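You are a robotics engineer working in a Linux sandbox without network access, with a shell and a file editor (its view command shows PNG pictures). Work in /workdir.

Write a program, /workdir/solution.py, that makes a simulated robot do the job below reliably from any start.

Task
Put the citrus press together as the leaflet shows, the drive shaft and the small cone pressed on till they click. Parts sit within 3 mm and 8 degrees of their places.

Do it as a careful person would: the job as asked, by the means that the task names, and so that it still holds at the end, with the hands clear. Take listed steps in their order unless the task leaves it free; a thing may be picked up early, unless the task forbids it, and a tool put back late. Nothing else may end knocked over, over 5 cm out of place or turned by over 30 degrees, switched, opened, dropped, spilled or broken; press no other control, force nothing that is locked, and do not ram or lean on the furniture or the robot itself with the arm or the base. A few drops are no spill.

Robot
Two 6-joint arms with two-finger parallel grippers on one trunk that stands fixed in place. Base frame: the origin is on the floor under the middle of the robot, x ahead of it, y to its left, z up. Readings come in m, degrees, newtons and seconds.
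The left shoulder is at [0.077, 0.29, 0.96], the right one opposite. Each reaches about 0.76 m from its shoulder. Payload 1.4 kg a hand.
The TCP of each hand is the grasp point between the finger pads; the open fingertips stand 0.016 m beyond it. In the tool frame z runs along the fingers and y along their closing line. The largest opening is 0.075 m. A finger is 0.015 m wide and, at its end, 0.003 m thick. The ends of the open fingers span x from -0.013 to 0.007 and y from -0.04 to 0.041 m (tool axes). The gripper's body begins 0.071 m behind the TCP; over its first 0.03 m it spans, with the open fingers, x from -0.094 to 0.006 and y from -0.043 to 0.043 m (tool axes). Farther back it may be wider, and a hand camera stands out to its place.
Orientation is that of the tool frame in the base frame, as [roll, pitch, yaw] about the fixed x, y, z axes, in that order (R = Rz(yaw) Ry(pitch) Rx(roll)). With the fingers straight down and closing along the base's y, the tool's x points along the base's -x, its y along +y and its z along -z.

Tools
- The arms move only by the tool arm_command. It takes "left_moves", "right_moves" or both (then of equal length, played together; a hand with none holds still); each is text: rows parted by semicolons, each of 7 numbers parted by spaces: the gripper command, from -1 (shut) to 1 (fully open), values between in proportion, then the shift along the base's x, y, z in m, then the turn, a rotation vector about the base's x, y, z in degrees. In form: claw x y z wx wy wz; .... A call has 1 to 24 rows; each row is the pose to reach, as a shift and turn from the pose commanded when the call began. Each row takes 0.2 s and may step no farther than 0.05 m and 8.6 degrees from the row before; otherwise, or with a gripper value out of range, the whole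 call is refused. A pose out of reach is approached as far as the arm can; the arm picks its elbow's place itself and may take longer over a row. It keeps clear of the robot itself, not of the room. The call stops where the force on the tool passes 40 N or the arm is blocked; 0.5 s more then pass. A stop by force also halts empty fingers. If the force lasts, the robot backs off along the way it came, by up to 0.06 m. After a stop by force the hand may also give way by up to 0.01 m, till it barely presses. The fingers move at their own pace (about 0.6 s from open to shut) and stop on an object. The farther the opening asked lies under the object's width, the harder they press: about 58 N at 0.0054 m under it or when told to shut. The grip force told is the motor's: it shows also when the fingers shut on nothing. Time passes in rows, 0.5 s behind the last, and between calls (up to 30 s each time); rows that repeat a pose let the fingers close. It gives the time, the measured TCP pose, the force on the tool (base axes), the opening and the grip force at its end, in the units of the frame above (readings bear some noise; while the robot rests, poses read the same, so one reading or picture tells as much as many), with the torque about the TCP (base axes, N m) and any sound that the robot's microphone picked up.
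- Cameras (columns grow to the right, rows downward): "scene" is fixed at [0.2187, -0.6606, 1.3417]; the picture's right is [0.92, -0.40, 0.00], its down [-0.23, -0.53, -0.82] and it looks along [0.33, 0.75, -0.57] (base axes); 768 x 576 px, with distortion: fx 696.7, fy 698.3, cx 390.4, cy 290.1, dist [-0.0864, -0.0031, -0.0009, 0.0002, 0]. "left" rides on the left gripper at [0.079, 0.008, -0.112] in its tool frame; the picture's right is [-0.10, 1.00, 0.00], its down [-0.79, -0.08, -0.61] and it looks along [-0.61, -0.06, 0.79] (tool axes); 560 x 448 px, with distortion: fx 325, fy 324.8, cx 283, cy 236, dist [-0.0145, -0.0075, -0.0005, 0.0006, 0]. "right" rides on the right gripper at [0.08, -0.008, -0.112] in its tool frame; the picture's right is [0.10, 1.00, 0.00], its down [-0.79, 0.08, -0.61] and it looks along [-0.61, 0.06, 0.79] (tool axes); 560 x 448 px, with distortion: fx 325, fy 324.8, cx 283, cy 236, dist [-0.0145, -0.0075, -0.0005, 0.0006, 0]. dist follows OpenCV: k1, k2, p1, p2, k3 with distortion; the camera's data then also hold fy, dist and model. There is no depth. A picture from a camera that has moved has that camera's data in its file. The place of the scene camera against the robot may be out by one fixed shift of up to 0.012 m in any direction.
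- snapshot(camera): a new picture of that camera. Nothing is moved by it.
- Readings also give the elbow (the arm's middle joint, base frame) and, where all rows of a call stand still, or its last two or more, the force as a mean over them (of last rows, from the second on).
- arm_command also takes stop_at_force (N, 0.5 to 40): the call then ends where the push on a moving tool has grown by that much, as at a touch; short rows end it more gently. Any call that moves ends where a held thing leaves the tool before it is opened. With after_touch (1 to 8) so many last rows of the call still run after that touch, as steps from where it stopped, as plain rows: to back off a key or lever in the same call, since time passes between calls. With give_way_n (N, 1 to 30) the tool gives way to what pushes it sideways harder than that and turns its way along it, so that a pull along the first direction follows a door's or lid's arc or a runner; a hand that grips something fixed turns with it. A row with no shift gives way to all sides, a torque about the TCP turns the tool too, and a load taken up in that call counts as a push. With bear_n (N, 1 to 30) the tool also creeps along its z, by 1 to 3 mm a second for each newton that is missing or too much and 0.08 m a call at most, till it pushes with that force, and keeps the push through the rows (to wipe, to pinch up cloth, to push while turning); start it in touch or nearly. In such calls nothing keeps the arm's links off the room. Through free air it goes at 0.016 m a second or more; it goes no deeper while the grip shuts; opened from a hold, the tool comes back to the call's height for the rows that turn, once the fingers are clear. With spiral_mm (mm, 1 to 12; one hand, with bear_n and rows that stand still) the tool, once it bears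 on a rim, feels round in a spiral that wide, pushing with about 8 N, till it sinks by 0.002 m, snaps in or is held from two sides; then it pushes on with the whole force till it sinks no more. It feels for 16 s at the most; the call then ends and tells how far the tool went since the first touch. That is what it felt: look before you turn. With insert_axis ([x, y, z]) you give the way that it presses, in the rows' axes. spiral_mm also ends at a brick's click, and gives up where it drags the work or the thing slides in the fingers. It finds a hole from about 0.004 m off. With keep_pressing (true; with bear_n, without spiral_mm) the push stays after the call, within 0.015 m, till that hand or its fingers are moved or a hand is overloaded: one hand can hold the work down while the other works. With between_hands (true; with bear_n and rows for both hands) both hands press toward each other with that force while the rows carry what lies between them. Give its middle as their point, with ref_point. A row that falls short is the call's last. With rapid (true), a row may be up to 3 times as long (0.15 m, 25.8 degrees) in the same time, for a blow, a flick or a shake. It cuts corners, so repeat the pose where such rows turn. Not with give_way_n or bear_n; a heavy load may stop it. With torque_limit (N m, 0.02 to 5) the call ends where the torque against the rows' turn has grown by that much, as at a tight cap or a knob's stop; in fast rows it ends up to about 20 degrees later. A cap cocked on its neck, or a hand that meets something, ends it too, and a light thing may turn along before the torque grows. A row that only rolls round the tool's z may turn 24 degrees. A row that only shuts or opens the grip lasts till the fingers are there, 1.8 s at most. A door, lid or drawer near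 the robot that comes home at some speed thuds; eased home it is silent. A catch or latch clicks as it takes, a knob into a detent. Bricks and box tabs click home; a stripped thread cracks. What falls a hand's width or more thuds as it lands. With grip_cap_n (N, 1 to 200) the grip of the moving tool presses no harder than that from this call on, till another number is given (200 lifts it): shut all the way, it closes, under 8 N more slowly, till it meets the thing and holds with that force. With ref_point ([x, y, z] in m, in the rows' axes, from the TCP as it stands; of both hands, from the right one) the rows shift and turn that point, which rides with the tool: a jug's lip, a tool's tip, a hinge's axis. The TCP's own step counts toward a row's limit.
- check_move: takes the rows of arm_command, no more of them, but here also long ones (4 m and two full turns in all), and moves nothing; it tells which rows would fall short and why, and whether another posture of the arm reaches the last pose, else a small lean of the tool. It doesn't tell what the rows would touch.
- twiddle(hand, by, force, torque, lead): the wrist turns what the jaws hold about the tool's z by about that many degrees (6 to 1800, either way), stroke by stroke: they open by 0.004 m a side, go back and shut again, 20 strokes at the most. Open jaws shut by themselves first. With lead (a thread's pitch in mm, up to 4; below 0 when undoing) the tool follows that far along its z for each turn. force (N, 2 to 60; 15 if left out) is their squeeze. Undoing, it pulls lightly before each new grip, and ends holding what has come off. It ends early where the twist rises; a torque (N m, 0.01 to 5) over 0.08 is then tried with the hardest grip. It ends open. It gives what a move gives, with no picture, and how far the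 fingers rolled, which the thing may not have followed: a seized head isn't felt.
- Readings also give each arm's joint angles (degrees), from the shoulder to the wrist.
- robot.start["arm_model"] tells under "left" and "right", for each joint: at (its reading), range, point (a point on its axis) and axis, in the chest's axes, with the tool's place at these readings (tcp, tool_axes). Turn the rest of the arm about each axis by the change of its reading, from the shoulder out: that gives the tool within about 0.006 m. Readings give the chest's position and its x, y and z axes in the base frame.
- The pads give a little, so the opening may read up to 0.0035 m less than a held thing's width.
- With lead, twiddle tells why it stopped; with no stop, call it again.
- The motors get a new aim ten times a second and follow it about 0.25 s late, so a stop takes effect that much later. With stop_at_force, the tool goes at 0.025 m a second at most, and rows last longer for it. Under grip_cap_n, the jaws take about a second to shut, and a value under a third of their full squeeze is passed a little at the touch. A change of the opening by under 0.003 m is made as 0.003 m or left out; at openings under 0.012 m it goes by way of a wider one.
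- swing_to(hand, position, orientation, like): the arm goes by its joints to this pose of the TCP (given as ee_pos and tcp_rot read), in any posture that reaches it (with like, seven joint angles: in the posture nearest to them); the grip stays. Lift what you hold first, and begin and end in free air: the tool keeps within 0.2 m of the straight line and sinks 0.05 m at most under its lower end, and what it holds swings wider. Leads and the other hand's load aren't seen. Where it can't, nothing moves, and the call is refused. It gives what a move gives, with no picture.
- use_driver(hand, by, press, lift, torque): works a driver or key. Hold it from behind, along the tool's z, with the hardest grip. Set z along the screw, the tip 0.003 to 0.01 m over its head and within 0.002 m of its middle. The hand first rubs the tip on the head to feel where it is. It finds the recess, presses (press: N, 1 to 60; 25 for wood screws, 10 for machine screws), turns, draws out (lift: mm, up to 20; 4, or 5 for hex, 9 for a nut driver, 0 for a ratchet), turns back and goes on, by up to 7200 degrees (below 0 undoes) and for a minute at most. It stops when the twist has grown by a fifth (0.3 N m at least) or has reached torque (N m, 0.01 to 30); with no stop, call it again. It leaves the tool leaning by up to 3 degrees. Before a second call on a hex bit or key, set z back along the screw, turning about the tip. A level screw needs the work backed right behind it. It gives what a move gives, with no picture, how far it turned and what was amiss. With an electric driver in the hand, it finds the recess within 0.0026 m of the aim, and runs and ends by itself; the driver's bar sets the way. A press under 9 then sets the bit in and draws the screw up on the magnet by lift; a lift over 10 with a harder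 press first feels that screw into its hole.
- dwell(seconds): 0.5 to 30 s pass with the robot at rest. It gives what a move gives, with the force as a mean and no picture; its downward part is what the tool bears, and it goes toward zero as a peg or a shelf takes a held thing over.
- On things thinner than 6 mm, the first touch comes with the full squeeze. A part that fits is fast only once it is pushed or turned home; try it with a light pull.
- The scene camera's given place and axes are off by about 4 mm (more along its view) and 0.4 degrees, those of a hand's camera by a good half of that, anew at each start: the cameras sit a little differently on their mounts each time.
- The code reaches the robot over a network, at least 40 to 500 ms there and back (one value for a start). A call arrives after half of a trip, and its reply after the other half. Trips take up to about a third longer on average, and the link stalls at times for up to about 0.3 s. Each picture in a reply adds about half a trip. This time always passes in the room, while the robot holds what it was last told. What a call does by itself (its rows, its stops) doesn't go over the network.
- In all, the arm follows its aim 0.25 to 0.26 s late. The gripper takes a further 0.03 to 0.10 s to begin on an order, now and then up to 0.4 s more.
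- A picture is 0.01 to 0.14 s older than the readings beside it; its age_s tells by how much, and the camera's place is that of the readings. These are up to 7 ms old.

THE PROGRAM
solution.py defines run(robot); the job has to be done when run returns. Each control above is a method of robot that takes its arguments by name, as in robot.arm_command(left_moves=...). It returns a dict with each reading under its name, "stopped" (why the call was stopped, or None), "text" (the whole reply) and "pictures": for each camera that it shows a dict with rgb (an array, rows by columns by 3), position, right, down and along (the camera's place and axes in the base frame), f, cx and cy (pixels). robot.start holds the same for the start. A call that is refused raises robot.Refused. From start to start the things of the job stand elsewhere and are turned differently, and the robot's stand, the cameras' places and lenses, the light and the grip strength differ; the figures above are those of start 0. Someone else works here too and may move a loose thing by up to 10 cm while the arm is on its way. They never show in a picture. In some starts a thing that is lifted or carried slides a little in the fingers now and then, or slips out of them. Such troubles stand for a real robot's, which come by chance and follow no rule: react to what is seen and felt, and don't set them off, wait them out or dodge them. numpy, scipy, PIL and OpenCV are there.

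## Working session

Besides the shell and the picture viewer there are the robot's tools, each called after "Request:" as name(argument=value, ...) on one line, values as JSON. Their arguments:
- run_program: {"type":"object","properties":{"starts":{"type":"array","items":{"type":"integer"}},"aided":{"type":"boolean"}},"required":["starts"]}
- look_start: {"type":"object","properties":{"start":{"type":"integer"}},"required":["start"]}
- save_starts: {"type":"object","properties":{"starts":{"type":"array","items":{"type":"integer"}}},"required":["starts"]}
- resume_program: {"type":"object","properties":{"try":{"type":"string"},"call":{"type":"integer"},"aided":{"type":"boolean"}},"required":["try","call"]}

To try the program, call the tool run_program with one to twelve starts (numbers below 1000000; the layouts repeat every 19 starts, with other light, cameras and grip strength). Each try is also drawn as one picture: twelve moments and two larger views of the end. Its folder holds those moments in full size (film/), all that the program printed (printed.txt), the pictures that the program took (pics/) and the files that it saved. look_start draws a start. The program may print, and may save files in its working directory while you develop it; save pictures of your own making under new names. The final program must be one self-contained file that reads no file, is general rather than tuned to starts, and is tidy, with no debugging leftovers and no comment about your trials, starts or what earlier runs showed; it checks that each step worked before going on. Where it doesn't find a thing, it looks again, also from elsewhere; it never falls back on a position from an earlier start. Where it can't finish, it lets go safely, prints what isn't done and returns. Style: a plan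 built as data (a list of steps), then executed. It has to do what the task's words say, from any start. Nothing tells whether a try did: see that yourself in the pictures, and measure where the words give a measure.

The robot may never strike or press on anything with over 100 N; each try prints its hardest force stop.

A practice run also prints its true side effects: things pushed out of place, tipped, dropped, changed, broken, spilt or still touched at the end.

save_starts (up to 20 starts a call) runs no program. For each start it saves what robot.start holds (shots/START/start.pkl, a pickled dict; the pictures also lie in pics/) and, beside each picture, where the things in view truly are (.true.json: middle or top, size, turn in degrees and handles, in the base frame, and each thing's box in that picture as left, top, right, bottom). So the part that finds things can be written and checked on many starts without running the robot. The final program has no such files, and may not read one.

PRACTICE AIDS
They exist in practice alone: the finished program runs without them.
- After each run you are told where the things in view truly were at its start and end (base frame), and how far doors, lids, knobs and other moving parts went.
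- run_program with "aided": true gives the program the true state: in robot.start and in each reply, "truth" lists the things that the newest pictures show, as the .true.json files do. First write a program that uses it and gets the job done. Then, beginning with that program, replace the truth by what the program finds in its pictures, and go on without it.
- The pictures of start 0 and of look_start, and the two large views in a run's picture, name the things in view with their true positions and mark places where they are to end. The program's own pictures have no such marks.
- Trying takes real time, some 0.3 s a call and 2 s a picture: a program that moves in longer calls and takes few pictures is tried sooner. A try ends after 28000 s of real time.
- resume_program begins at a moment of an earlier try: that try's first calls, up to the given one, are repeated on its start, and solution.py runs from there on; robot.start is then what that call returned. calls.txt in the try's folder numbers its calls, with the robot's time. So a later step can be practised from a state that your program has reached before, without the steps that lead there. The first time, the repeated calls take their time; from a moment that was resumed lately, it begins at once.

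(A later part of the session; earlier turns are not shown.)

```bash
cd /workdir; cat dev/src/40_vision.py
```

```text
# ---------------------------------------------------------------- pictures

# Log ratios red/green and green/blue with their spreads, then the range of log brightness against the table's.
COLOURS = {
    'wood': (0.21, 0.29, 0.07, 0.09, -9, 9),
    'red': (1.0, 0.13, 0.3, 0.22, -9, 9),
    'orange': (0.55, 0.62, 0.17, 0.22, -9, 9),
    'yellow': (0.2, 1.3, 0.14, 0.4, -9, 9),
    'green': (-0.36, 0.8, 0.22, 0.35, -9, 9),
    'white': (0.01, 0.03, 0.07, 0.09, 0.1, 9),
    'glass': (0.05, 0.08, 0.07, 0.09, -0.6, 0.45),
    'dark': (0.07, 0.08, 0.14, 0.16, -9, -0.35),
}
# Level slices through each thing that show its colour: colour, inner and outer radius, height.
SLICES = {
    'base': [('white', 8, 45, 51)],
    'shaft holder': [('white', 15, 25, 5)],
    'drive shaft': [('dark', 0, 6, 30), ('dark', 0, 6, 55), ('dark', 0, 4, 78)],
    'seal ring': [('red', 10.5, 14, 8)],
    'jug': [('glass', 0, 44, 20)],
    'strainer': [('green', 40, 49, 12), ('green', 12, 40, 4)],
    'wiper': [('orange', 7, 11, 24)],
    'small cone': [('green', 0, 18, 12)],
    'large cone': [('yellow', 0, 25, 12)],
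    'dust cover': [('glass', 0, 44, 40), ('white', 0, 8, 88)],
    'yoghurt dome': [('glass', 0, 85, 25), ('white', 0, 9, 80)],
}
# Things that aren't round: the turn after which they look the same, and coloured spots that tell their heading.
HEADINGS = {
    'base': (360, 'dark', arc(55.6, 23, -118, -62, 9)),
    'drive shaft': (90, 'dark', arc(7, 90.6, 45, 315, 4)),
    'jug': (360, 'green', np.array([(x, 0, 50) for x in (52, 57, 62, 67, 70)])),
    'wiper': (90, 'orange', np.r_[arc(20, 24.4, 0, 270, 4), arc(25, 24.4, 0, 270, 4), arc(34, 15.4, 0, 270, 4)]),
}
# How much of its outline a thing usually shows where it is.
SHARPNESS = {'base': .7, 'strainer': .68, 'large cone': .7, 'seal ring': .74, 'small cone': .66, 'wiper': .54,
             'shaft holder': .68, 'drive shaft': .6, 'dust cover': .48, 'jug': .42, 'yoghurt dome': .42,
             'left': .8, 'right': .8}
TRACKED, FOUND = 0.6, 0.75
HEADING_STEP = 5
CELL = 2 * MM
GRID = np.stack(np.meshgrid(np.arange(0.1, 0.8, CELL), np.arange(-0.42, 0.42, CELL), [TABLE], indexing='ij'), -1)[:, :, 0]
FIT_NOISE = variance(0.12, 0.12, 0.12, 0.3)
LYING_LOOSE = variance(7, 0.2, 0.1, 8)


@dataclass
class Outline:
    """The visible edge points of a thing in a picture."""
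    pixels: np.ndarray
    normals: np.ndarray
    weights: np.ndarray
    on_line: np.ndarray
    flow: np.ndarray        # how each pixel moves with the thing's pose

    def slopes(self):
        return np.einsum('ni,nij->nj', self.normals, self.flow)


class View:
    """One picture, and the ways to find and measure things in it."""

    def __init__(self, camera, picture):
        self.camera, self.lens, self.data = camera, camera + ' lens', picture
        rgb = picture['rgb'].astype(np.float32)
        self.image = cv2.GaussianBlur(rgb, (0, 0), 0.6)
        soft = cv2.GaussianBlur(rgb, (0, 0), 1.0)
        self.gx, self.gy = cv2.Sobel(soft, -1, 1, 0, scale=0.125), cv2.Sobel(soft, -1, 0, 1, scale=0.125)
        logs = np.log(self.image + 8)
        self.tone = np.dstack([logs[..., 0] - logs[..., 1], logs[..., 1] - logs[..., 2], logs.mean(2)])
        wood = self.likeness(self.tone, 'wood') > 0.7
        self.tone[..., 2] -= np.median(self.tone[..., 2][wood]) if wood.sum() > 2000 else 4.8

    @staticmethod
    def likeness(tone, colour):
        a, b, spread_a, spread_b, darkest, brightest = COLOURS[colour]
        gap = ((tone[..., 0] - a) / spread_a) ** 2 + ((tone[..., 1] - b) / spread_b) ** 2
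        gap += ((tone[..., 2] - tone[..., 2].clip(darkest, brightest)) / 0.12) ** 2
        return 1 / (1 + (gap / 2) ** 2)

    def pixel(self, points):
        depth = np.maximum(points[..., 2], 1e-3)
        x, y = points[..., 0] / depth, points[..., 1] / depth
        k1, k2, p1, p2 = self.data['dist'][:4]
        r2 = np.minimum(x * x + y * y, 2)
        gain = 1 + k1 * r2 + k2 * r2 * r2
        return np.stack([self.data['f'] * (x * gain + 2 * p1 * x * y + p2 * (r2 + 2 * x * x)) + self.data['cx'],
                         self.data['fy'] * (y * gain + p1 * (r2 + 2 * y * y) + 2 * p2 * x * y) + self.data['cy']], -1)

    @staticmethod
    def sample(image, pixels):
        at = pixels.reshape(len(pixels), -1, 2).astype(np.float32)
        values = cv2.remap(image, at[..., 0], at[..., 1], cv2.INTER_CUBIC, borderMode=cv2.BORDER_REPLICATE)
        return values.reshape(*pixels.shape[:-1], -1)

    def framed(self, pixels):
        return ((pixels > 3) & (pixels < np.array(self.image.shape[1::-1]) - 4)).all(-1)

    def visible(self, belief, name, points, through_itself=False):
        """Which points of a thing are in the picture with nothing known before them."""
        lens, T = belief.where(self.lens), belief.where(name)
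        points = carry(T, points)
        seen = self.framed(self.pixel(carry(inverse(lens), points)))
        for owner, shape, frame in belief.bodies():
            own_camera = owner == self.camera and shape is CAMERA
            if seen.any() and not own_camera and not (through_itself and owner == name):
                into = inverse(frame)
                seen[seen] = ~shape.hides(carry(into, points[seen]), carry(into, lens[:3, 3]))
        return seen

    def outline(self, belief, name):
        T = belief.where(name, self.lens)
        spacing = 4 * np.linalg.norm(T[:3, 3]) / self.data['f']
        if name in SIDE:
            both = [FINGERS[side].edges(Z, spacing) for side in FINGERS]
            points, along, weights, on_line = (np.concatenate(pair) for pair in zip(*both))
            points[:, 1] += np.repeat(list(FINGERS), len(points) // 2) * belief.opening[name] / 2
        else:
            points, along, weights, on_line = SHAPES[name].edges(inverse(T)[:3, 3], spacing)
        seen = self.visible(belief, name, points, through_itself=name in SIDE)
        if seen.sum() < 12:
            return None
        points, along = points[seen], along[seen]
        pixels = self.pixel(carry(T, points))
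        flow = np.stack([(self.pixel(carry(T, points + 1e-5 * e)) - pixels) * 1e5 for e in (X, Y, Z)], 2)
        tangents = np.einsum('nij,nj->ni', flow, along)
        normals = tangents[:, ::-1] * (-1, 1) / (np.linalg.norm(tangents, axis=1)[:, None] + 1e-9)
        return Outline(pixels, normals, weights[seen], on_line[seen],
                       np.concatenate([flow, np.cross(points[:, None], flow)], 2))

    def match(self, outline, window):
        """For each edge point, how far along its normal the picture's edge lies, and how surely."""
        steps = np.arange(-np.ceil(2.5 * window) - 1.5, np.ceil(2.5 * window) + 1.6, 0.5)
        across = outline.pixels[:, None] + steps[:, None] * outline.normals[:, None]
        tangents = outline.normals[:, None, ::-1] * (1, -1)
        profile = sum(self.sample(self.image, across + k * tangents) for k in (-1, 0, 1)) / 3
        rise = np.linalg.norm(profile[:, 2:] - profile[:, :-2], axis=2)
        a, b, c = rise[:, :-2], rise[:, 1:-1], rise[:, 2:]
        peak = (b > a) & (b >= c)
        places = steps[2:-2] + peak * 0.25 * (a - c) / np.minimum(a - 2 * b + c, -1e-3)
        strength = peak * b * b / (b * b + 36) * np.sqrt(b / (rise.max(1, keepdims=True) + 1e-6))
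        strength *= np.exp(-0.5 * (places / window) ** 2)
        total = strength.sum(1)
        return (strength * places).sum(1) / (total + 1e-9), total / (total + 0.15)

    def edginess(self, pixels, normals, reach=0):
        """How clearly the picture has an edge across each normal, for every shift up to reach pixels."""
        steps = np.arange(-reach, reach + 1)
        u, v = np.rint(pixels).astype(int).T
        rows = (v[:, None, None] + steps[:, None]).clip(0, self.image.shape[0] - 1)
        columns = (u[:, None, None] + steps).clip(0, self.image.shape[1] - 1)
        gx, gy, (nx, ny) = self.gx[rows, columns], self.gy[rows, columns], normals.T.astype(np.float32)[..., None, None, None]
        across, along = ((gx * nx + gy * ny) ** 2).sum(3), ((gx * ny - gy * nx) ** 2).sum(3)
        return across / (across + 4 * along + 16)

    def colour_share(self, belief, name, colour, points, through_itself=True):
        """How much the visible ones of these points have the colour, and how many are visible."""
        points = points[self.visible(belief, name, points, through_itself)]
        if not len(points):
            return 0.0, 0
        tone = self.sample(self.tone, self.pixel(carry(belief.where(name, self.lens), points)))
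        return self.likeness(tone, colour).mean(), len(points)

    def told(self, belief, guess, name, outline, gaps, sureness, window):
        """The belief after measuring the gaps between the picture's edges and the outline of the guess."""
        weights = outline.weights * sureness
        weights = weights / (1 + weights.sum() / 50) / (0.55 * window) ** 2
        slopes = outline.slopes()
        return belief.told(name, self.lens, guess.where(name, self.lens), slopes.T @ (slopes * weights[:, None]),
                           slopes.T @ (weights * gaps), FIT_NOISE, rounds=2)

    def refine(self, belief, guess, name, windows):
        """Pulls the outline onto the picture's edges. Gives the new belief and the quality of the fit."""
        for window in windows:
            outline = self.outline(guess, name)
            if outline is None:
                return belief, 0.0
            gaps, sureness = self.match(outline, window)
            guess, surprise = self.told(belief, guess, name, outline, gaps, sureness, window)
        fitting = self.edginess(outline.pixels, outline.normals)[:, 0, 0] * np.exp(-0.5 * (gaps / 0.7) ** 2)
        share = fitting @ outline.weights / (outline.weights.sum() + 2)
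        return guess, share / SHARPNESS[name] / (1 + (surprise / 40) ** 2)

    def fit(self, belief, name):
        """Seeks a thing as far round its believed place as the doubt allows. Gives the belief and the quality."""
        outline = self.outline(belief, name)
        if outline is None:
            return belief, None
        doubt = belief.doubt(name, self.lens)
        flow = outline.flow.mean(0)
        spread = flow @ doubt @ flow.T + np.eye(2)
        slopes = outline.slopes() - outline.normals @ flow
        warp = np.sqrt(np.einsum('ni,ij,nj->n', slopes, doubt, slopes).mean())
        windows = [w for w in (4, 3, 2.2, 1.6) if w < 1.5 * warp] + [1.5, 1.2, 0.9, 0.7, 0.7]
        reach = int(min(3 * np.sqrt(spread.diagonal().max()), 60))
        if reach < 5:
            return self.refine(belief, belief, name, windows)
        some = slice(None, None, 1 + len(outline.pixels) // 120)
        score = np.average(self.edginess(outline.pixels[some], outline.normals[some], reach), 0, outline.weights[some])
        score = cv2.GaussianBlur(score, (0, 0), np.clip(warp / 2, 0.3, 2))
        shifts = np.dstack(np.meshgrid(*[np.arange(-reach, reach + 1)] * 2))
        score /= 1 + (np.einsum('rci,ij,rcj->rc', shifts, np.linalg.inv(spread), shifts) / 16) ** 2
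        results = []
        for row, column in peaks(score, 3, 3, 0.75):
            gaps = outline.normals @ shifts[row, column]
            guess = self.told(belief, belief, name, outline, gaps, 1.0, 2 + 3 * warp)[0]
            results.append(self.refine(belief, guess, name, windows))
        return max(results, key=lambda result: result[1], default=(belief, 0.0))

    def colour_fit(self, belief, name):
        """How far a thing has its own colours, with the table's round it, from 0 to 1."""
        shares = [self.colour_share(belief, name, colour, slice_points(*disc)) for colour, *disc in SLICES[name]]
        own = np.mean([share for share, count in shares if count] or [1.0])
        around = arc(SHAPES[name].radius / MM + 7, 0, 0, 350, 36) * MM
        wood, count = self.colour_share(belief, name, 'wood', around, through_itself=False)
        return min(1, own / 0.6) * (1 if belief.parent[name] or count < 6 else min(1, wood / 0.35))

    def bare(self, belief, name):
        """How much bare table shows where a thing should be."""
        wood, count = self.colour_share(belief, name, 'wood', slice_points(*SLICES[name][0][1:]))
        return wood * min(1, count / 16)

    def socket_heading(self, belief, name):
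        """The heading of the dark square in a thing's underside, from its fourth moment; None if there is none."""
        spots = np.add.outer(*np.outer((1, 1j), np.arange(-11, 11.1, 0.25)))
        points = np.dstack([spots.real, spots.imag, np.zeros(spots.shape)]) * MM
        green = self.sample(self.image, self.pixel(carry(belief.where(name, self.lens), points)))[..., 1]
        dark = ((np.percentile(green, 60) - green) / (np.percentile(green, 60) - green.min() + 1) * 1.4 - 0.2).clip(0, 1)
        area = dark.sum() / 16
        moment = (dark * (spots - np.average(spots, weights=dark + 1e-9)) ** 4).sum() / 16
        return np.angle(-moment) / 4 / DEG if 60 < area < 160 and abs(moment) > area ** 3 / 150 else None

    def heading_votes(self, belief, name):
        """For each heading of the thing in the room, how much the picture speaks for or against it."""
        period, colour, spots = HEADINGS[name]
        guess, votes = belief.copy(), []
        for angle in np.arange(0, period, HEADING_STEP) - heading(belief.where(name)):
            guess.local[name] = belief.local[name] @ turn(Z, angle)
            outline = self.outline(guess, name)
            lines = outline.on_line if outline else np.zeros(0, bool)
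            share, count = self.colour_share(guess, name, colour, spots * MM, through_itself=False)
            edges = (self.edginess(outline.pixels[lines], outline.normals[lines]) - 0.3).sum() if lines.any() else 0
            votes.append(edges + (share - 0.4) * count / len(spots) * lines.sum() / 2)
        return np.array(votes)

    def candidates(self, belief, name, count):
        """Places on the table where the picture shows the thing's colours and circles."""
        into = inverse(belief.where(self.lens))

        def plan_view(image, height):
            pixels = self.pixel(carry(into, GRID + height * Z))
            return self.sample(image, pixels) * self.framed(pixels)[..., None].astype(np.float32)

        shape = SHAPES[name]
        steps = np.arange(-int(shape.radius / CELL) - 2, int(shape.radius / CELL) + 3) * CELL
        dx, dy = np.meshgrid(steps, steps, indexing='ij')
        radius, angle = np.hypot(dx, dy), np.arctan2(dy, dx)
        colour_score = circle_score = 0
        for colour, inner, outer, height in SLICES[name]:
            disc = (radius >= inner * MM) & (radius <= outer * MM)
            colour_score += cv2.filter2D(self.likeness(plan_view(self.tone, height * MM), colour), -1, disc / disc.sum())
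        for (r, z), weight in zip(shape.profile, shape.circle_weight):
            if weight:
                above = plan_view(self.image, z)
                gx, gy = cv2.Sobel(above, -1, 0, 1, scale=0.125), cv2.Sobel(above, -1, 1, 0, scale=0.125)
                norm = (gx * gx + gy * gy).sum(2) + 16
                ring = np.exp(-0.5 * ((radius - r) / CELL) ** 2)
                ring *= weight / shape.circle_weight.sum() / ring.sum()
                circle_score += cv2.filter2D((gx * gx - gy * gy).sum(2) / norm, -1, ring * np.cos(2 * angle))
                circle_score += cv2.filter2D(2 * (gx * gy).sum(2) / norm, -1, ring * np.sin(2 * angle))
        score = colour_score / len(SLICES[name]) * (circle_score + 0.1)
        for other in belief.things():
            if other != name and belief.parent[other] is None:
                apart = np.linalg.norm(GRID[..., :2] - belief.where(other)[:2, 3], axis=2)
                score[apart < SHAPES[other].radius + shape.radius - 12 * MM] = 0
        return [GRID[spot] for spot in peaks(score, count, 4, 0.4) if score[spot] > 0.03]

    def try_at(self, belief, name, parent, local, cov):
        """Fits a thing that may be near the given pose. Gives the belief and the quality."""
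        trial = belief.copy()
        trial.put(name, parent, local, cov)
        fitted, quality = self.fit(trial, name)
        if quality and name in HEADINGS:
            spin = self.heading_votes(fitted, name).argmax() * HEADING_STEP - heading(trial.where(name))
            trial.put(name, parent, local @ turn(Z, spin), cov)
            fitted, quality = self.fit(trial, name)
        return fitted, quality and quality * self.colour_fit(fitted, name)

    def find(self, belief, name):
        """Seeks a thing anywhere on the table. Gives the belief and the quality."""
        results = [self.try_at(belief, name, None, pose(place), LYING_LOOSE) for place in self.candidates(belief, name, 4)]
        return max((result for result in results if result[1]), key=lambda result: result[1], default=(belief, 0.0))


def slice_points(inner, outer, height):
    return MM * np.vstack([arc(r, height, 0, 330, 12) for r in np.linspace(inner, outer, 3)])


def peaks(score, count, apart, share):
    """The highest local maxima of a map that reach a share of its top, as (row, column)."""
    score = score.astype(np.float32)
    tops = (score >= cv2.dilate(score, np.ones((2 * apart + 1,) * 2))) & (score > share * score.max())
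    return sorted(zip(*np.nonzero(tops)), key=lambda spot: -score[spot])[:count]


def read_pose(reading, hand):
    return pose(reading[hand + '_ee_pos'], Rotation.from_euler('xyz', reading[hand + '_tcp_rot'], degrees=True).as_rotvec())


def first_belief(start):
    belief = Belief()
    for camera, picture in start['pictures'].items():
        axes = np.array([picture['right'], picture['down'], picture['along']]).T
        lens = pose(picture['position'], Rotation.from_matrix(axes).as_rotvec())
        if camera in SIDE:
            tcp = read_pose(start, camera)
            belief.add_arm(camera, tcp, start[camera + '_grip_width'])
            belief.put(camera + ' lens', camera, inverse(tcp) @ lens, variance(2.2, 2.2, 0.2, 0.2))
        else:
            belief.put(camera + ' lens', None, lens, variance(7, 8, 0.4, 0.4))
    return belief
```

```bash
cd /workdir; cat dev/src/50_plan.py
```

```text
# ---------------------------------------------------------------- the plan

TURN = 15
YAWS = np.arange(0, 360, TURN)
LEANS = (0, 8, 15, 22, 29, 36, 43, 50, 57)


@dataclass(frozen=True)
class Step:
    """One part of the leaflet. Lengths are in mm."""
    part: str
    seat: float                 # height of its foot over the base's foot
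    width: float                # where the fingers take it
    tip: float                  # how high over its foot the fingertips are then
    gates: tuple                # heights over the seat at which it has to find its way into a close fit
    period: int = TURN          # turn after which it fits again
    sides: tuple = tuple(YAWS)  # headings from which the fingers can take it
    shut: float = 0             # the opening that holds it, where a full squeeze would squash it
    clicks: bool = False
    socket: bool = False        # its heading shows only from below


PLAN = [
    Step('drive shaft', seat=50, width=18, tip=30, gates=(14,), period=90, clicks=True),
    Step('seal ring', seat=50, width=30, tip=3.5, gates=(91, 66.3), shut=28),
    Step('jug', seat=50, width=37.2, tip=28, gates=(10.5,), period=360),
    Step('strainer', seat=94.6, width=26.4, tip=8, gates=(46, 21.7)),
    Step('wiper', seat=101.3, width=24, tip=19, gates=(25,), period=90, sides=(45, 135, 225, 315)),
    Step('small cone', seat=128.3, width=42, tip=6, gates=(13,), period=90, clicks=True, socket=True),
    Step('large cone', seat=131.1, width=58, tip=4.5, gates=(20,)),
    Step('dust cover', seat=109.5, width=22, tip=82.5, gates=(10,)),
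]


# ---------------------------------------------------------------- free space

FAR = 40 * MM
SKINS = {shape: shape.skin(spacing * MM) for shapes, spacing in (
    (FINGERS.values(), 5), ([PALM, CAMERA], 12), (ARM_LINKS.values(), 30), (SHAPES.values(), 8)) for shape in shapes}
MARGINS = {PALM: 4 * MM, CAMERA: 4 * MM, **dict.fromkeys(ARM_LINKS.values(), 10 * MM)}


class Space:
    """The free space for one arm, and ways through it.

    The bounds (near, far, right, left) enclose the parts on the table. The leaflet stands behind
    them, and whatever lies beside them is taken to be in the way.
    """

    def __init__(self, belief, bounds, hand):
        self.belief, self.bounds, self.hand = belief, bounds, hand
        held = [name for name in belief.things() if belief.parent[name] == hand]
        self.load = [(SHAPES[name], belief.local[name]) for name in held]
        self.obstacles = [(shape, inverse(T), 25 * MM * (owner in SIDE))
                          for owner, shape, T in belief.bodies() if owner != hand and owner not in held]

    def gaps(self, points):
        """Distance of each point from the nearest obstacle, up to FAR."""
        x, y, z = points.T
        _, far, right, left = self.bounds
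        floor = TABLE + np.clip(1.2 * (np.maximum(right - y, y - left) - 20 * MM), 0, 0.12)
        leaflet = np.maximum(far + 12 * MM + 0.25 * (z - TABLE) - x, z - 1.06)
        stand = np.maximum(x - 0.15, z - 0.9)
        best = np.minimum.reduce([z - floor, leaflet, stand, np.full(len(z), FAR)])
        for shape, into, margin in self.obstacles:
            local = carry(into, points)
            near = ((local - shape.middle) ** 2).sum(1) < (shape.size + FAR + margin) ** 2
            if near.any():
                best[near] = np.minimum(best[near], shape.distance(local[near]) - margin)
        return best

    def slack(self, joints, opening):
        """How far the arm and its load stay from everything at these readings, beyond their margins."""
        tcp = self.belief.tcp_at(self.hand, joints)
        bodies = [body for body in arm_bodies(self.hand, joints, tcp, opening) if body[0] is not ARM_LINKS[1]]
        bodies += [(shape, tcp @ local) for shape, local in self.load]
        points = np.vstack([carry(T, SKINS[shape]) for shape, T in bodies])
        margins = np.concatenate([np.full(len(SKINS[shape]), MARGINS.get(shape, 0)) for shape, _ in bodies])
        hand_points = sum(len(SKINS[shape]) for shape, _ in bodies[:4])
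        from_shoulder = np.linalg.norm(points[:hand_points, :2] - shoulder(self.hand)[:2], axis=1).min() - 0.07
        return min((self.gaps(points) - margins).min(), from_shoulder)

    def nearest_joints(self, tcp):
        return self.belief.reading_for(self.hand, tcp).clip(JOINT_LOW + 6, JOINT_HIGH - 6)

    def route(self, goal, opening):
        """Joint readings that lead to the goal's readings over everything in the way, and the way's least slack."""
        start = self.belief.joints[self.hand]
        ends = [self.belief.tcp_at(self.hand, joints) for joints in (start, goal)]
        wanted = min(20 * MM, self.slack(start, opening) - MM, self.slack(goal, opening) - MM)
        top = max(T[2, 3] for T in ends)
        middle = (start + goal) / 2
        ready = np.array([middle[0], 5, 90, 70, 90, middle[5]])
        ways = [[start, goal]]
        for vias in ([], [ready]):
            for rise in (0, 0.025, 0.05, 0.09, 0.14, 0.2):
                up, over = (self.nearest_joints(raised(T, top + rise - T[2, 3])) for T in ends)
                ways.append([start, up, *vias, over, goal])
        best = None
        for way in ways:
            least = np.inf
            for joints in (q for a, b in zip(way, way[1:]) for q in self.between(a, b, 15 * MM, 6)):
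                least = min(least, self.slack(joints, opening))
                if best and least <= best[1]:
                    break
            else:
                best = way, least
                if least >= wanted:
                    break
        return best

    def between(self, start, goal, stride, twist):
        """Joint readings from start to goal, so close that the TCP steps no farther than stride and twist."""
        path = [link_poses(self.hand, q)[-1] for q in np.linspace(start, goal, 7)]
        steps = np.array([offset(inverse(a) @ b) for a, b in zip(path, path[1:])]).reshape(-1, 2, 3)
        count = 6 * (np.linalg.norm(steps, axis=2) / (stride, twist * DEG)).max()
        return np.linspace(start, goal, int(count) + 2)[1:]


# ---------------------------------------------------------------- ways to take a part

LIFT = 45 * MM
REGRIP = 1.5        # what it costs to set a part down and take it anew


def grasp_pose(step, yaw, lean):
    """The TCP in the part's frame, with the fingertips on its axis."""
    return hand_pose(step.tip * MM * Z, yaw, lean) @ pose(-np.array([1 + min(lean / 7, 4), 0, 15.5]) * MM)


def open_width(step):
    return min((step.width + 15) * MM, FULL_OPENING)


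class Site:
    """A place for a part, and how awkward it is for a hand to stand at it there and to rise from it."""

    def __init__(self, belief, bounds, step, place, rise):
        self.step, self.place, self.rise, self.spaces = step, place, rise, {}
        for hand in SIDE:
            alone = belief.copy()
            alone.put(step.part, None, place, LYING_LOOSE)
            alone.joints.pop(OTHER[hand])
            self.spaces[hand] = Space(alone, bounds, hand)

    def cost(self, hand, grasp, least_slack=0.5 * MM):
        space, tcp = self.spaces[hand], self.place @ grasp
        postures = [space.belief.reading_for(hand, raised(tcp, height)) for height in (0, self.rise / 2, self.rise)]
        room = min(map(joint_room, postures))
        if room < 2:
            return np.inf
        tightness = 0
        for joints in postures:
            slack = space.slack(joints, open_width(self.step))
            if slack < least_slack:
                return np.inf
            tightness += 2 * MM / (slack - least_slack + 1.5 * MM)
        roll, spin = abs(postures[0][4] - 90), abs(postures[0][5])
        return max(0, 14 - room) ** 2 / 50 + roll / 60 + spin / 150 + tightness + self.hidden(hand, tcp)

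    def hidden(self, hand, tcp):
        """The share of the part that other things hide from the hand's camera."""
        shape, space = SHAPES[self.step.part], self.spaces[hand]
        points = carry(self.place, arc(0.7 * shape.radius, 0.7 * shape.height, 0, 315, 8))
        eye = (tcp @ space.belief.local[hand + ' lens'])[:3, 3]
        return np.any([other.hides(carry(into, points), carry(into, eye))
                       for other, into, _ in space.obstacles if other is not shape], axis=0).mean()

    def costs(self):
        """The cost for each hand, lean and yaw."""
        return np.array([[[self.cost(hand, grasp_pose(self.step, yaw, lean)) + abs(lean - 22) / 50
                           for yaw in YAWS] for lean in LEANS] for hand in SIDE])

    def roomy(self):
        """For each turn of the part on the table here, whether it stays clear of the other things."""
        shape, space = SHAPES[self.step.part], self.spaces['left']
        others = copy.copy(space)
        others.obstacles = [obstacle for obstacle in space.obstacles if obstacle[0] is not shape]
        points = SKINS[shape][SKINS[shape][:, 2] > 8 * MM]
        return np.array([others.gaps(carry(self.place @ turn(Z, spin), points)).min() > 6 * MM for spin in YAWS])


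def free_spots(belief, bounds, part):
    """Up to two places among the things on the table with room for the part."""
    near, far, right, left = bounds
    x, y = GRID[..., 0], GRID[..., 1]
    room = np.minimum.reduce([x - near + 15 * MM, far - x + 10 * MM, y - right + 15 * MM, left - y + 15 * MM])
    for name in belief.things():
        if name != part and belief.parent[name] is None:
            room = np.minimum(room, np.linalg.norm(GRID - belief.where(name)[:3, 3], axis=2) - SHAPES[name].radius)
    room -= SHAPES[part].radius
    score = (room > 15 * MM) * (room.clip(0, 50 * MM) + 0.25 * (1 - np.hypot(x - 0.4, y / 2)))
    return [pose(GRID[spot]) for spot in peaks(score, 2, 15, 0.5)]


@dataclass
class Move:
    """How to take a part, and where to set it down for a new grip if it can't go straight to its seat."""
    cost: float
    hand: str
    grasp: np.ndarray
    stop: np.ndarray = None


def legs(step, here, there):
    """The cost of a carry between two sites, by the part's turn here, its turn there, hand, lean and side."""
    yaws = (YAWS[:, None] + step.sides) % 360 // TURN
    return np.moveaxis(here[:, :, yaws], 2, 0)[:, None] + np.moveaxis(there[:, :, yaws], 2, 0)


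def next_move(belief, bounds, step, seat, lift, heading_known, failed):
    """The first leg of the easiest way to get a part to its seat (a Site), or None."""
    start = upright(belief.where(step.part))
    here, there = Site(belief, bounds, step, start, lift).costs(), seat.costs()
    for hand, yaw in failed:
        here[list(SIDE).index(hand), :, np.abs(wrap(YAWS + heading(start) - yaw)) < 20] += 1.5
    if not heading_known:
        best_quarter = there.reshape(len(SIDE), len(LEANS), -1, step.period // TURN).min(2)
        there[:] = np.minimum(best_quarter, 9).mean(2, keepdims=True)
    at_seat = np.where(YAWS % step.period, np.inf, 0)

    def first_leg(costs, rest, place=None):
        total = legs(step, here, costs)[0] + rest[:, None, None, None]
        spin, hand, lean, side = np.unravel_index(total.argmin(), total.shape)
        return Move(total.min(), list(SIDE)[hand], grasp_pose(step, step.sides[side], LEANS[lean]),
                    None if place is None else place @ turn(Z, YAWS[spin]))

    def cheapest(costs, ahead, rest):
        return (legs(step, costs, ahead).min((2, 3, 4)) + rest).min(1) + REGRIP

    moves = [first_leg(there, at_seat)]
    if moves[0].cost > 4.5 and step.part != 'drive shaft':
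        for place in [start] * (belief.parent[step.part] is None) + free_spots(belief, bounds, step.part):
            site = Site(belief, bounds, step, place, LIFT)
            costs, blocked = site.costs(), np.where(site.roomy(), 0, np.inf)
            rest = cheapest(costs, there, at_seat) + blocked
            rest = np.minimum(rest, cheapest(costs, costs, rest) + blocked)
            moves.append(first_leg(costs, rest, place))
    best = min(moves, key=lambda move: move.cost)
    return best if best.cost < np.inf else None
```

```bash
cd /workdir; cat dev/src/60_rig.py
```

```text
# ---------------------------------------------------------------- the robot

DOWN = [0, 0, -1]


class Trouble(Exception):
    """Something went otherwise than planned; the step is taken up again from what is seen then."""


class Rig:
    """Moves the arms and takes pictures, and keeps the belief up to date with both."""

    def __init__(self, robot):
        self.robot, self.reading = robot, robot.start
        self.belief = first_belief(robot.start)
        self.opening = dict.fromkeys(SIDE, FULL_OPENING)
        self.bounds = 0.3, 0.5, -0.1, 0.1
        self.votes = {}
        self.clicked = False

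    def space(self, hand):
        return Space(self.belief, self.bounds, hand)

    def holder(self, name):
        parent = self.belief.parent.get(name)
        return parent if parent in SIDE else None

    def play(self, hand, poses, **options):
        """Moves through poses as they are read. Gives why the motion was stopped, if it was."""
        origin = read_pose(self.reading, hand)
        claw = 2 * self.opening[hand] / FULL_OPENING - 1
        for first in range(0, len(poses), 24):
            rows = [np.r_[claw, gap(origin, T) / (1, 1, 1, DEG, DEG, DEG)] for T in poses[first:first + 24]]
            moves = '; '.join(' '.join(f'{value:.5f}' for value in row) for row in rows)
            try:
                self.reading = self.robot.arm_command(**{hand + '_moves': moves}, **options)
            except self.robot.Refused as refusal:
                raise Trouble(f'a move was refused: {refusal}') from refusal
            for side in SIDE:
                self.belief.follow(side, read_pose(self.reading, side), self.reading[side + '_grip_width'])
            self.clicked |= any(sound in str(self.reading.get('heard')) for sound in ('snap', 'click'))
            if self.reading['stopped']:
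                break
            origin = poses[first + len(rows) - 1]
        return self.reading['stopped']

    def stay(self, hand, rows, **options):
        return self.play(hand, [read_pose(self.reading, hand)] * rows, **options)

    def set_fingers(self, hand, opening):
        self.opening[hand] = opening
        self.stay(hand, 6)

    def travel(self, hand, goal):
        """Takes the arm to the given joint readings over everything in the way."""
        space = self.space(hand)
        way, slack = space.route(goal, max(self.belief.opening[hand], self.opening[hand]))
        if slack < -3 * MM:
            raise Trouble(f'there is no free way for the {hand} arm')
        stride = (22 if space.load else 35) * MM
        for corner in way[1:]:
            joints = self.belief.joints[hand]
            if np.abs(corner - joints).max() > 0.5:
                poses = [link_poses(hand, q)[-1] for q in space.between(joints, corner, stride, 6)]
                if self.play(hand, poses + poses[-1:]):
                    raise Trouble(self.reading['stopped'])

    def slide(self, hand, step, stride=10 * MM):
        """Moves the TCP straight by a true shift and turn. Gives how much of that the arm still owes."""
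        before, start = self.belief.where(hand), read_pose(self.reading, hand)
        whole = gap(start, link_poses(hand, self.belief.reading_for(hand, moved(before, step)))[-1])
        count = int(max(np.linalg.norm(whole[:3]) / stride, np.linalg.norm(whole[3:]) / (3 * DEG))) + 1
        if self.play(hand, [moved(start, share * whole) for share in np.r_[np.arange(1, count + 1) / count, 1]]):
            raise Trouble(self.reading['stopped'])
        return step - gap(before, self.belief.where(hand))

    def rise(self, hand, height):
        """Takes the hand straight up, as far as its joints let it."""
        tcp = self.belief.where(hand)
        heights = [h for h in np.linspace(height, 0, 9) if joint_room(self.belief.reading_for(hand, raised(tcp, h))) > 0]
        if heights and heights[0] > MM:
            self.slide(hand, np.r_[heights[0] * Z, 0, 0, 0])

    def miss(self, name, goal):
        """How far a frame is from a pose: sideways and upward in mm, and turned in degrees."""
        step = gap(goal, self.belief.where(name))
        return np.array([np.linalg.norm(step[:2]) / MM, step[2] / MM, np.linalg.norm(step[3:]) / DEG])

    def way_to(self, hand, name, goal):
        """The hand's shift and turn that takes the named frame, its own or its load's, to the goal."""
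        return gap(self.belief.where(hand), goal @ self.belief.where(hand, name))

    def bring(self, hand, name, goal, within, tries=4):
        """Corrects the soft arm till the frame is at the goal. A height that is good enough is left as it is."""
        for _ in range(tries):
            miss = self.miss(name, goal)
            if all(np.abs(miss) <= within):
                break
            self.slide(hand, self.way_to(hand, name, raised(goal, miss[1] * MM * (abs(miss[1]) <= within[1]))))

    def thread(self, hand, name, goal, height):
        """Moves a frame along the upright through the goal, to a height in mm over it. False if it is held up."""
        owed = np.zeros(6)
        sense = np.sign(height - self.miss(name, goal)[1])
        while (left := sense * (height - (now := self.miss(name, goal)[1]))) > 1:
            owed[2] = sense * max(sense * owed[2], 0)
            if abs(owed[2]) > 13 * MM:
                return False
            steering = 0.6 * self.way_to(hand, name, raised(goal, now * MM))
            if np.linalg.norm(owed[:2]) > 4 * MM or np.linalg.norm(owed[3:]) > 2.5 * DEG:
                steering = -0.3 * owed * (1, 1, 0, 1, 1, 1)
            stride = np.clip(left - 5, min(left + 0.5, 5), 10)
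            owed += self.slide(hand, steering + np.r_[sense * stride * MM * Z, 0, 0, 0], 5 * MM)
        return True

    def press(self, hand, force, **options):
        self.stay(hand, 10, bear_n=force, insert_axis=DOWN, **options)

    def ease(self, hand):
        """Takes the push off what the hand bears on; the soft arm would plunge on letting go."""
        for _ in range(6):
            force = np.array(self.reading.get(hand + '_mean force', self.reading[hand + '_wrist_force']))
            if force[2] < 2.2:
                break
            self.slide(hand, np.r_[force * (0.2, 0.2, 1.7) * MM, 0, 0, 0])

    def look(self, camera):
        return View(camera, self.robot.snapshot(camera=camera)['pictures'][camera])

    def track(self, view, leave_out=()):
        """Fits all known things to a picture. Gives the quality for each one that should be in it."""
        belief = self.belief
        if view.camera in SIDE and view.camera not in map(self.holder, belief.things()):
            fitted, quality = view.fit(belief, view.camera)
            belief = fitted if quality and quality > TRACKED else belief
        outlines = {name: view.outline(belief, name) for name in belief.things() if name not in leave_out}
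        names = sorted((name for name in outlines if outlines[name]),
                       key=lambda name: -outlines[name].weights.sum() * SHARPNESS[name] ** 3)
        best = None
        for first in range(min(3, len(names))):
            result, seen = belief, {}
            for name in 2 * (names[first:] + names[:first]):
                if seen.get(name, 0) < TRACKED:
                    fitted, quality = view.fit(result, name)
                    seen[name] = quality or 0.0
                    result = fitted if seen[name] >= TRACKED else result
            good = [quality for quality in seen.values() if quality >= TRACKED]
            if best is None or sum(good) > best[0]:
                best = sum(good), result, seen
            if len(good) >= min(3, 0.6 * len(names)) and np.mean(good) > 0.8:
                break
        _, self.belief, seen = best or (0, belief, {})
        return seen

    def refit(self, view, name, doubt):
        """Fits a thing again on the guess that it has shifted. Gives the quality."""
        trial = self.belief.copy()
        trial.loosen(name, doubt)
        fitted, quality = view.fit(trial, name)
        quality = (quality or 0.0) * view.colour_fit(fitted, name)
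        if quality >= TRACKED:
            self.belief = fitted
        return quality

    def vote(self, view, name):
        """Counts what a picture tells of a thing's heading, and turns the belief if it is outvoted."""
        self.votes[name] = self.votes.get(name, 0) + view.heading_votes(self.belief, name)
        error = wrap(self.votes[name].argmax() * HEADING_STEP - heading(self.belief.where(name)), HEADINGS[name][0])
        if abs(error) > 1.5 * HEADING_STEP:
            self.belief.respin(name, error)
            self.belief.loosen(name, variance(0.5, 0, 0, 6))
            self.refit(view, name, variance(0, 0, 0, 0))

    def search(self, view, name, perches=()):
        """Seeks a thing in one picture: all over the table, and on the perches (parent, pose, doubt)."""
        belief = self.belief.copy()
        belief.forget(name)
        results = [view.try_at(belief, name, *perch) for perch in perches] + [view.find(belief, name)]
        fitted, quality = max(results, key=lambda result: result[1] or 0)
        if not quality or quality < FOUND:
            return False
        self.belief = fitted
        self.votes.pop(name, None)
        return True
```

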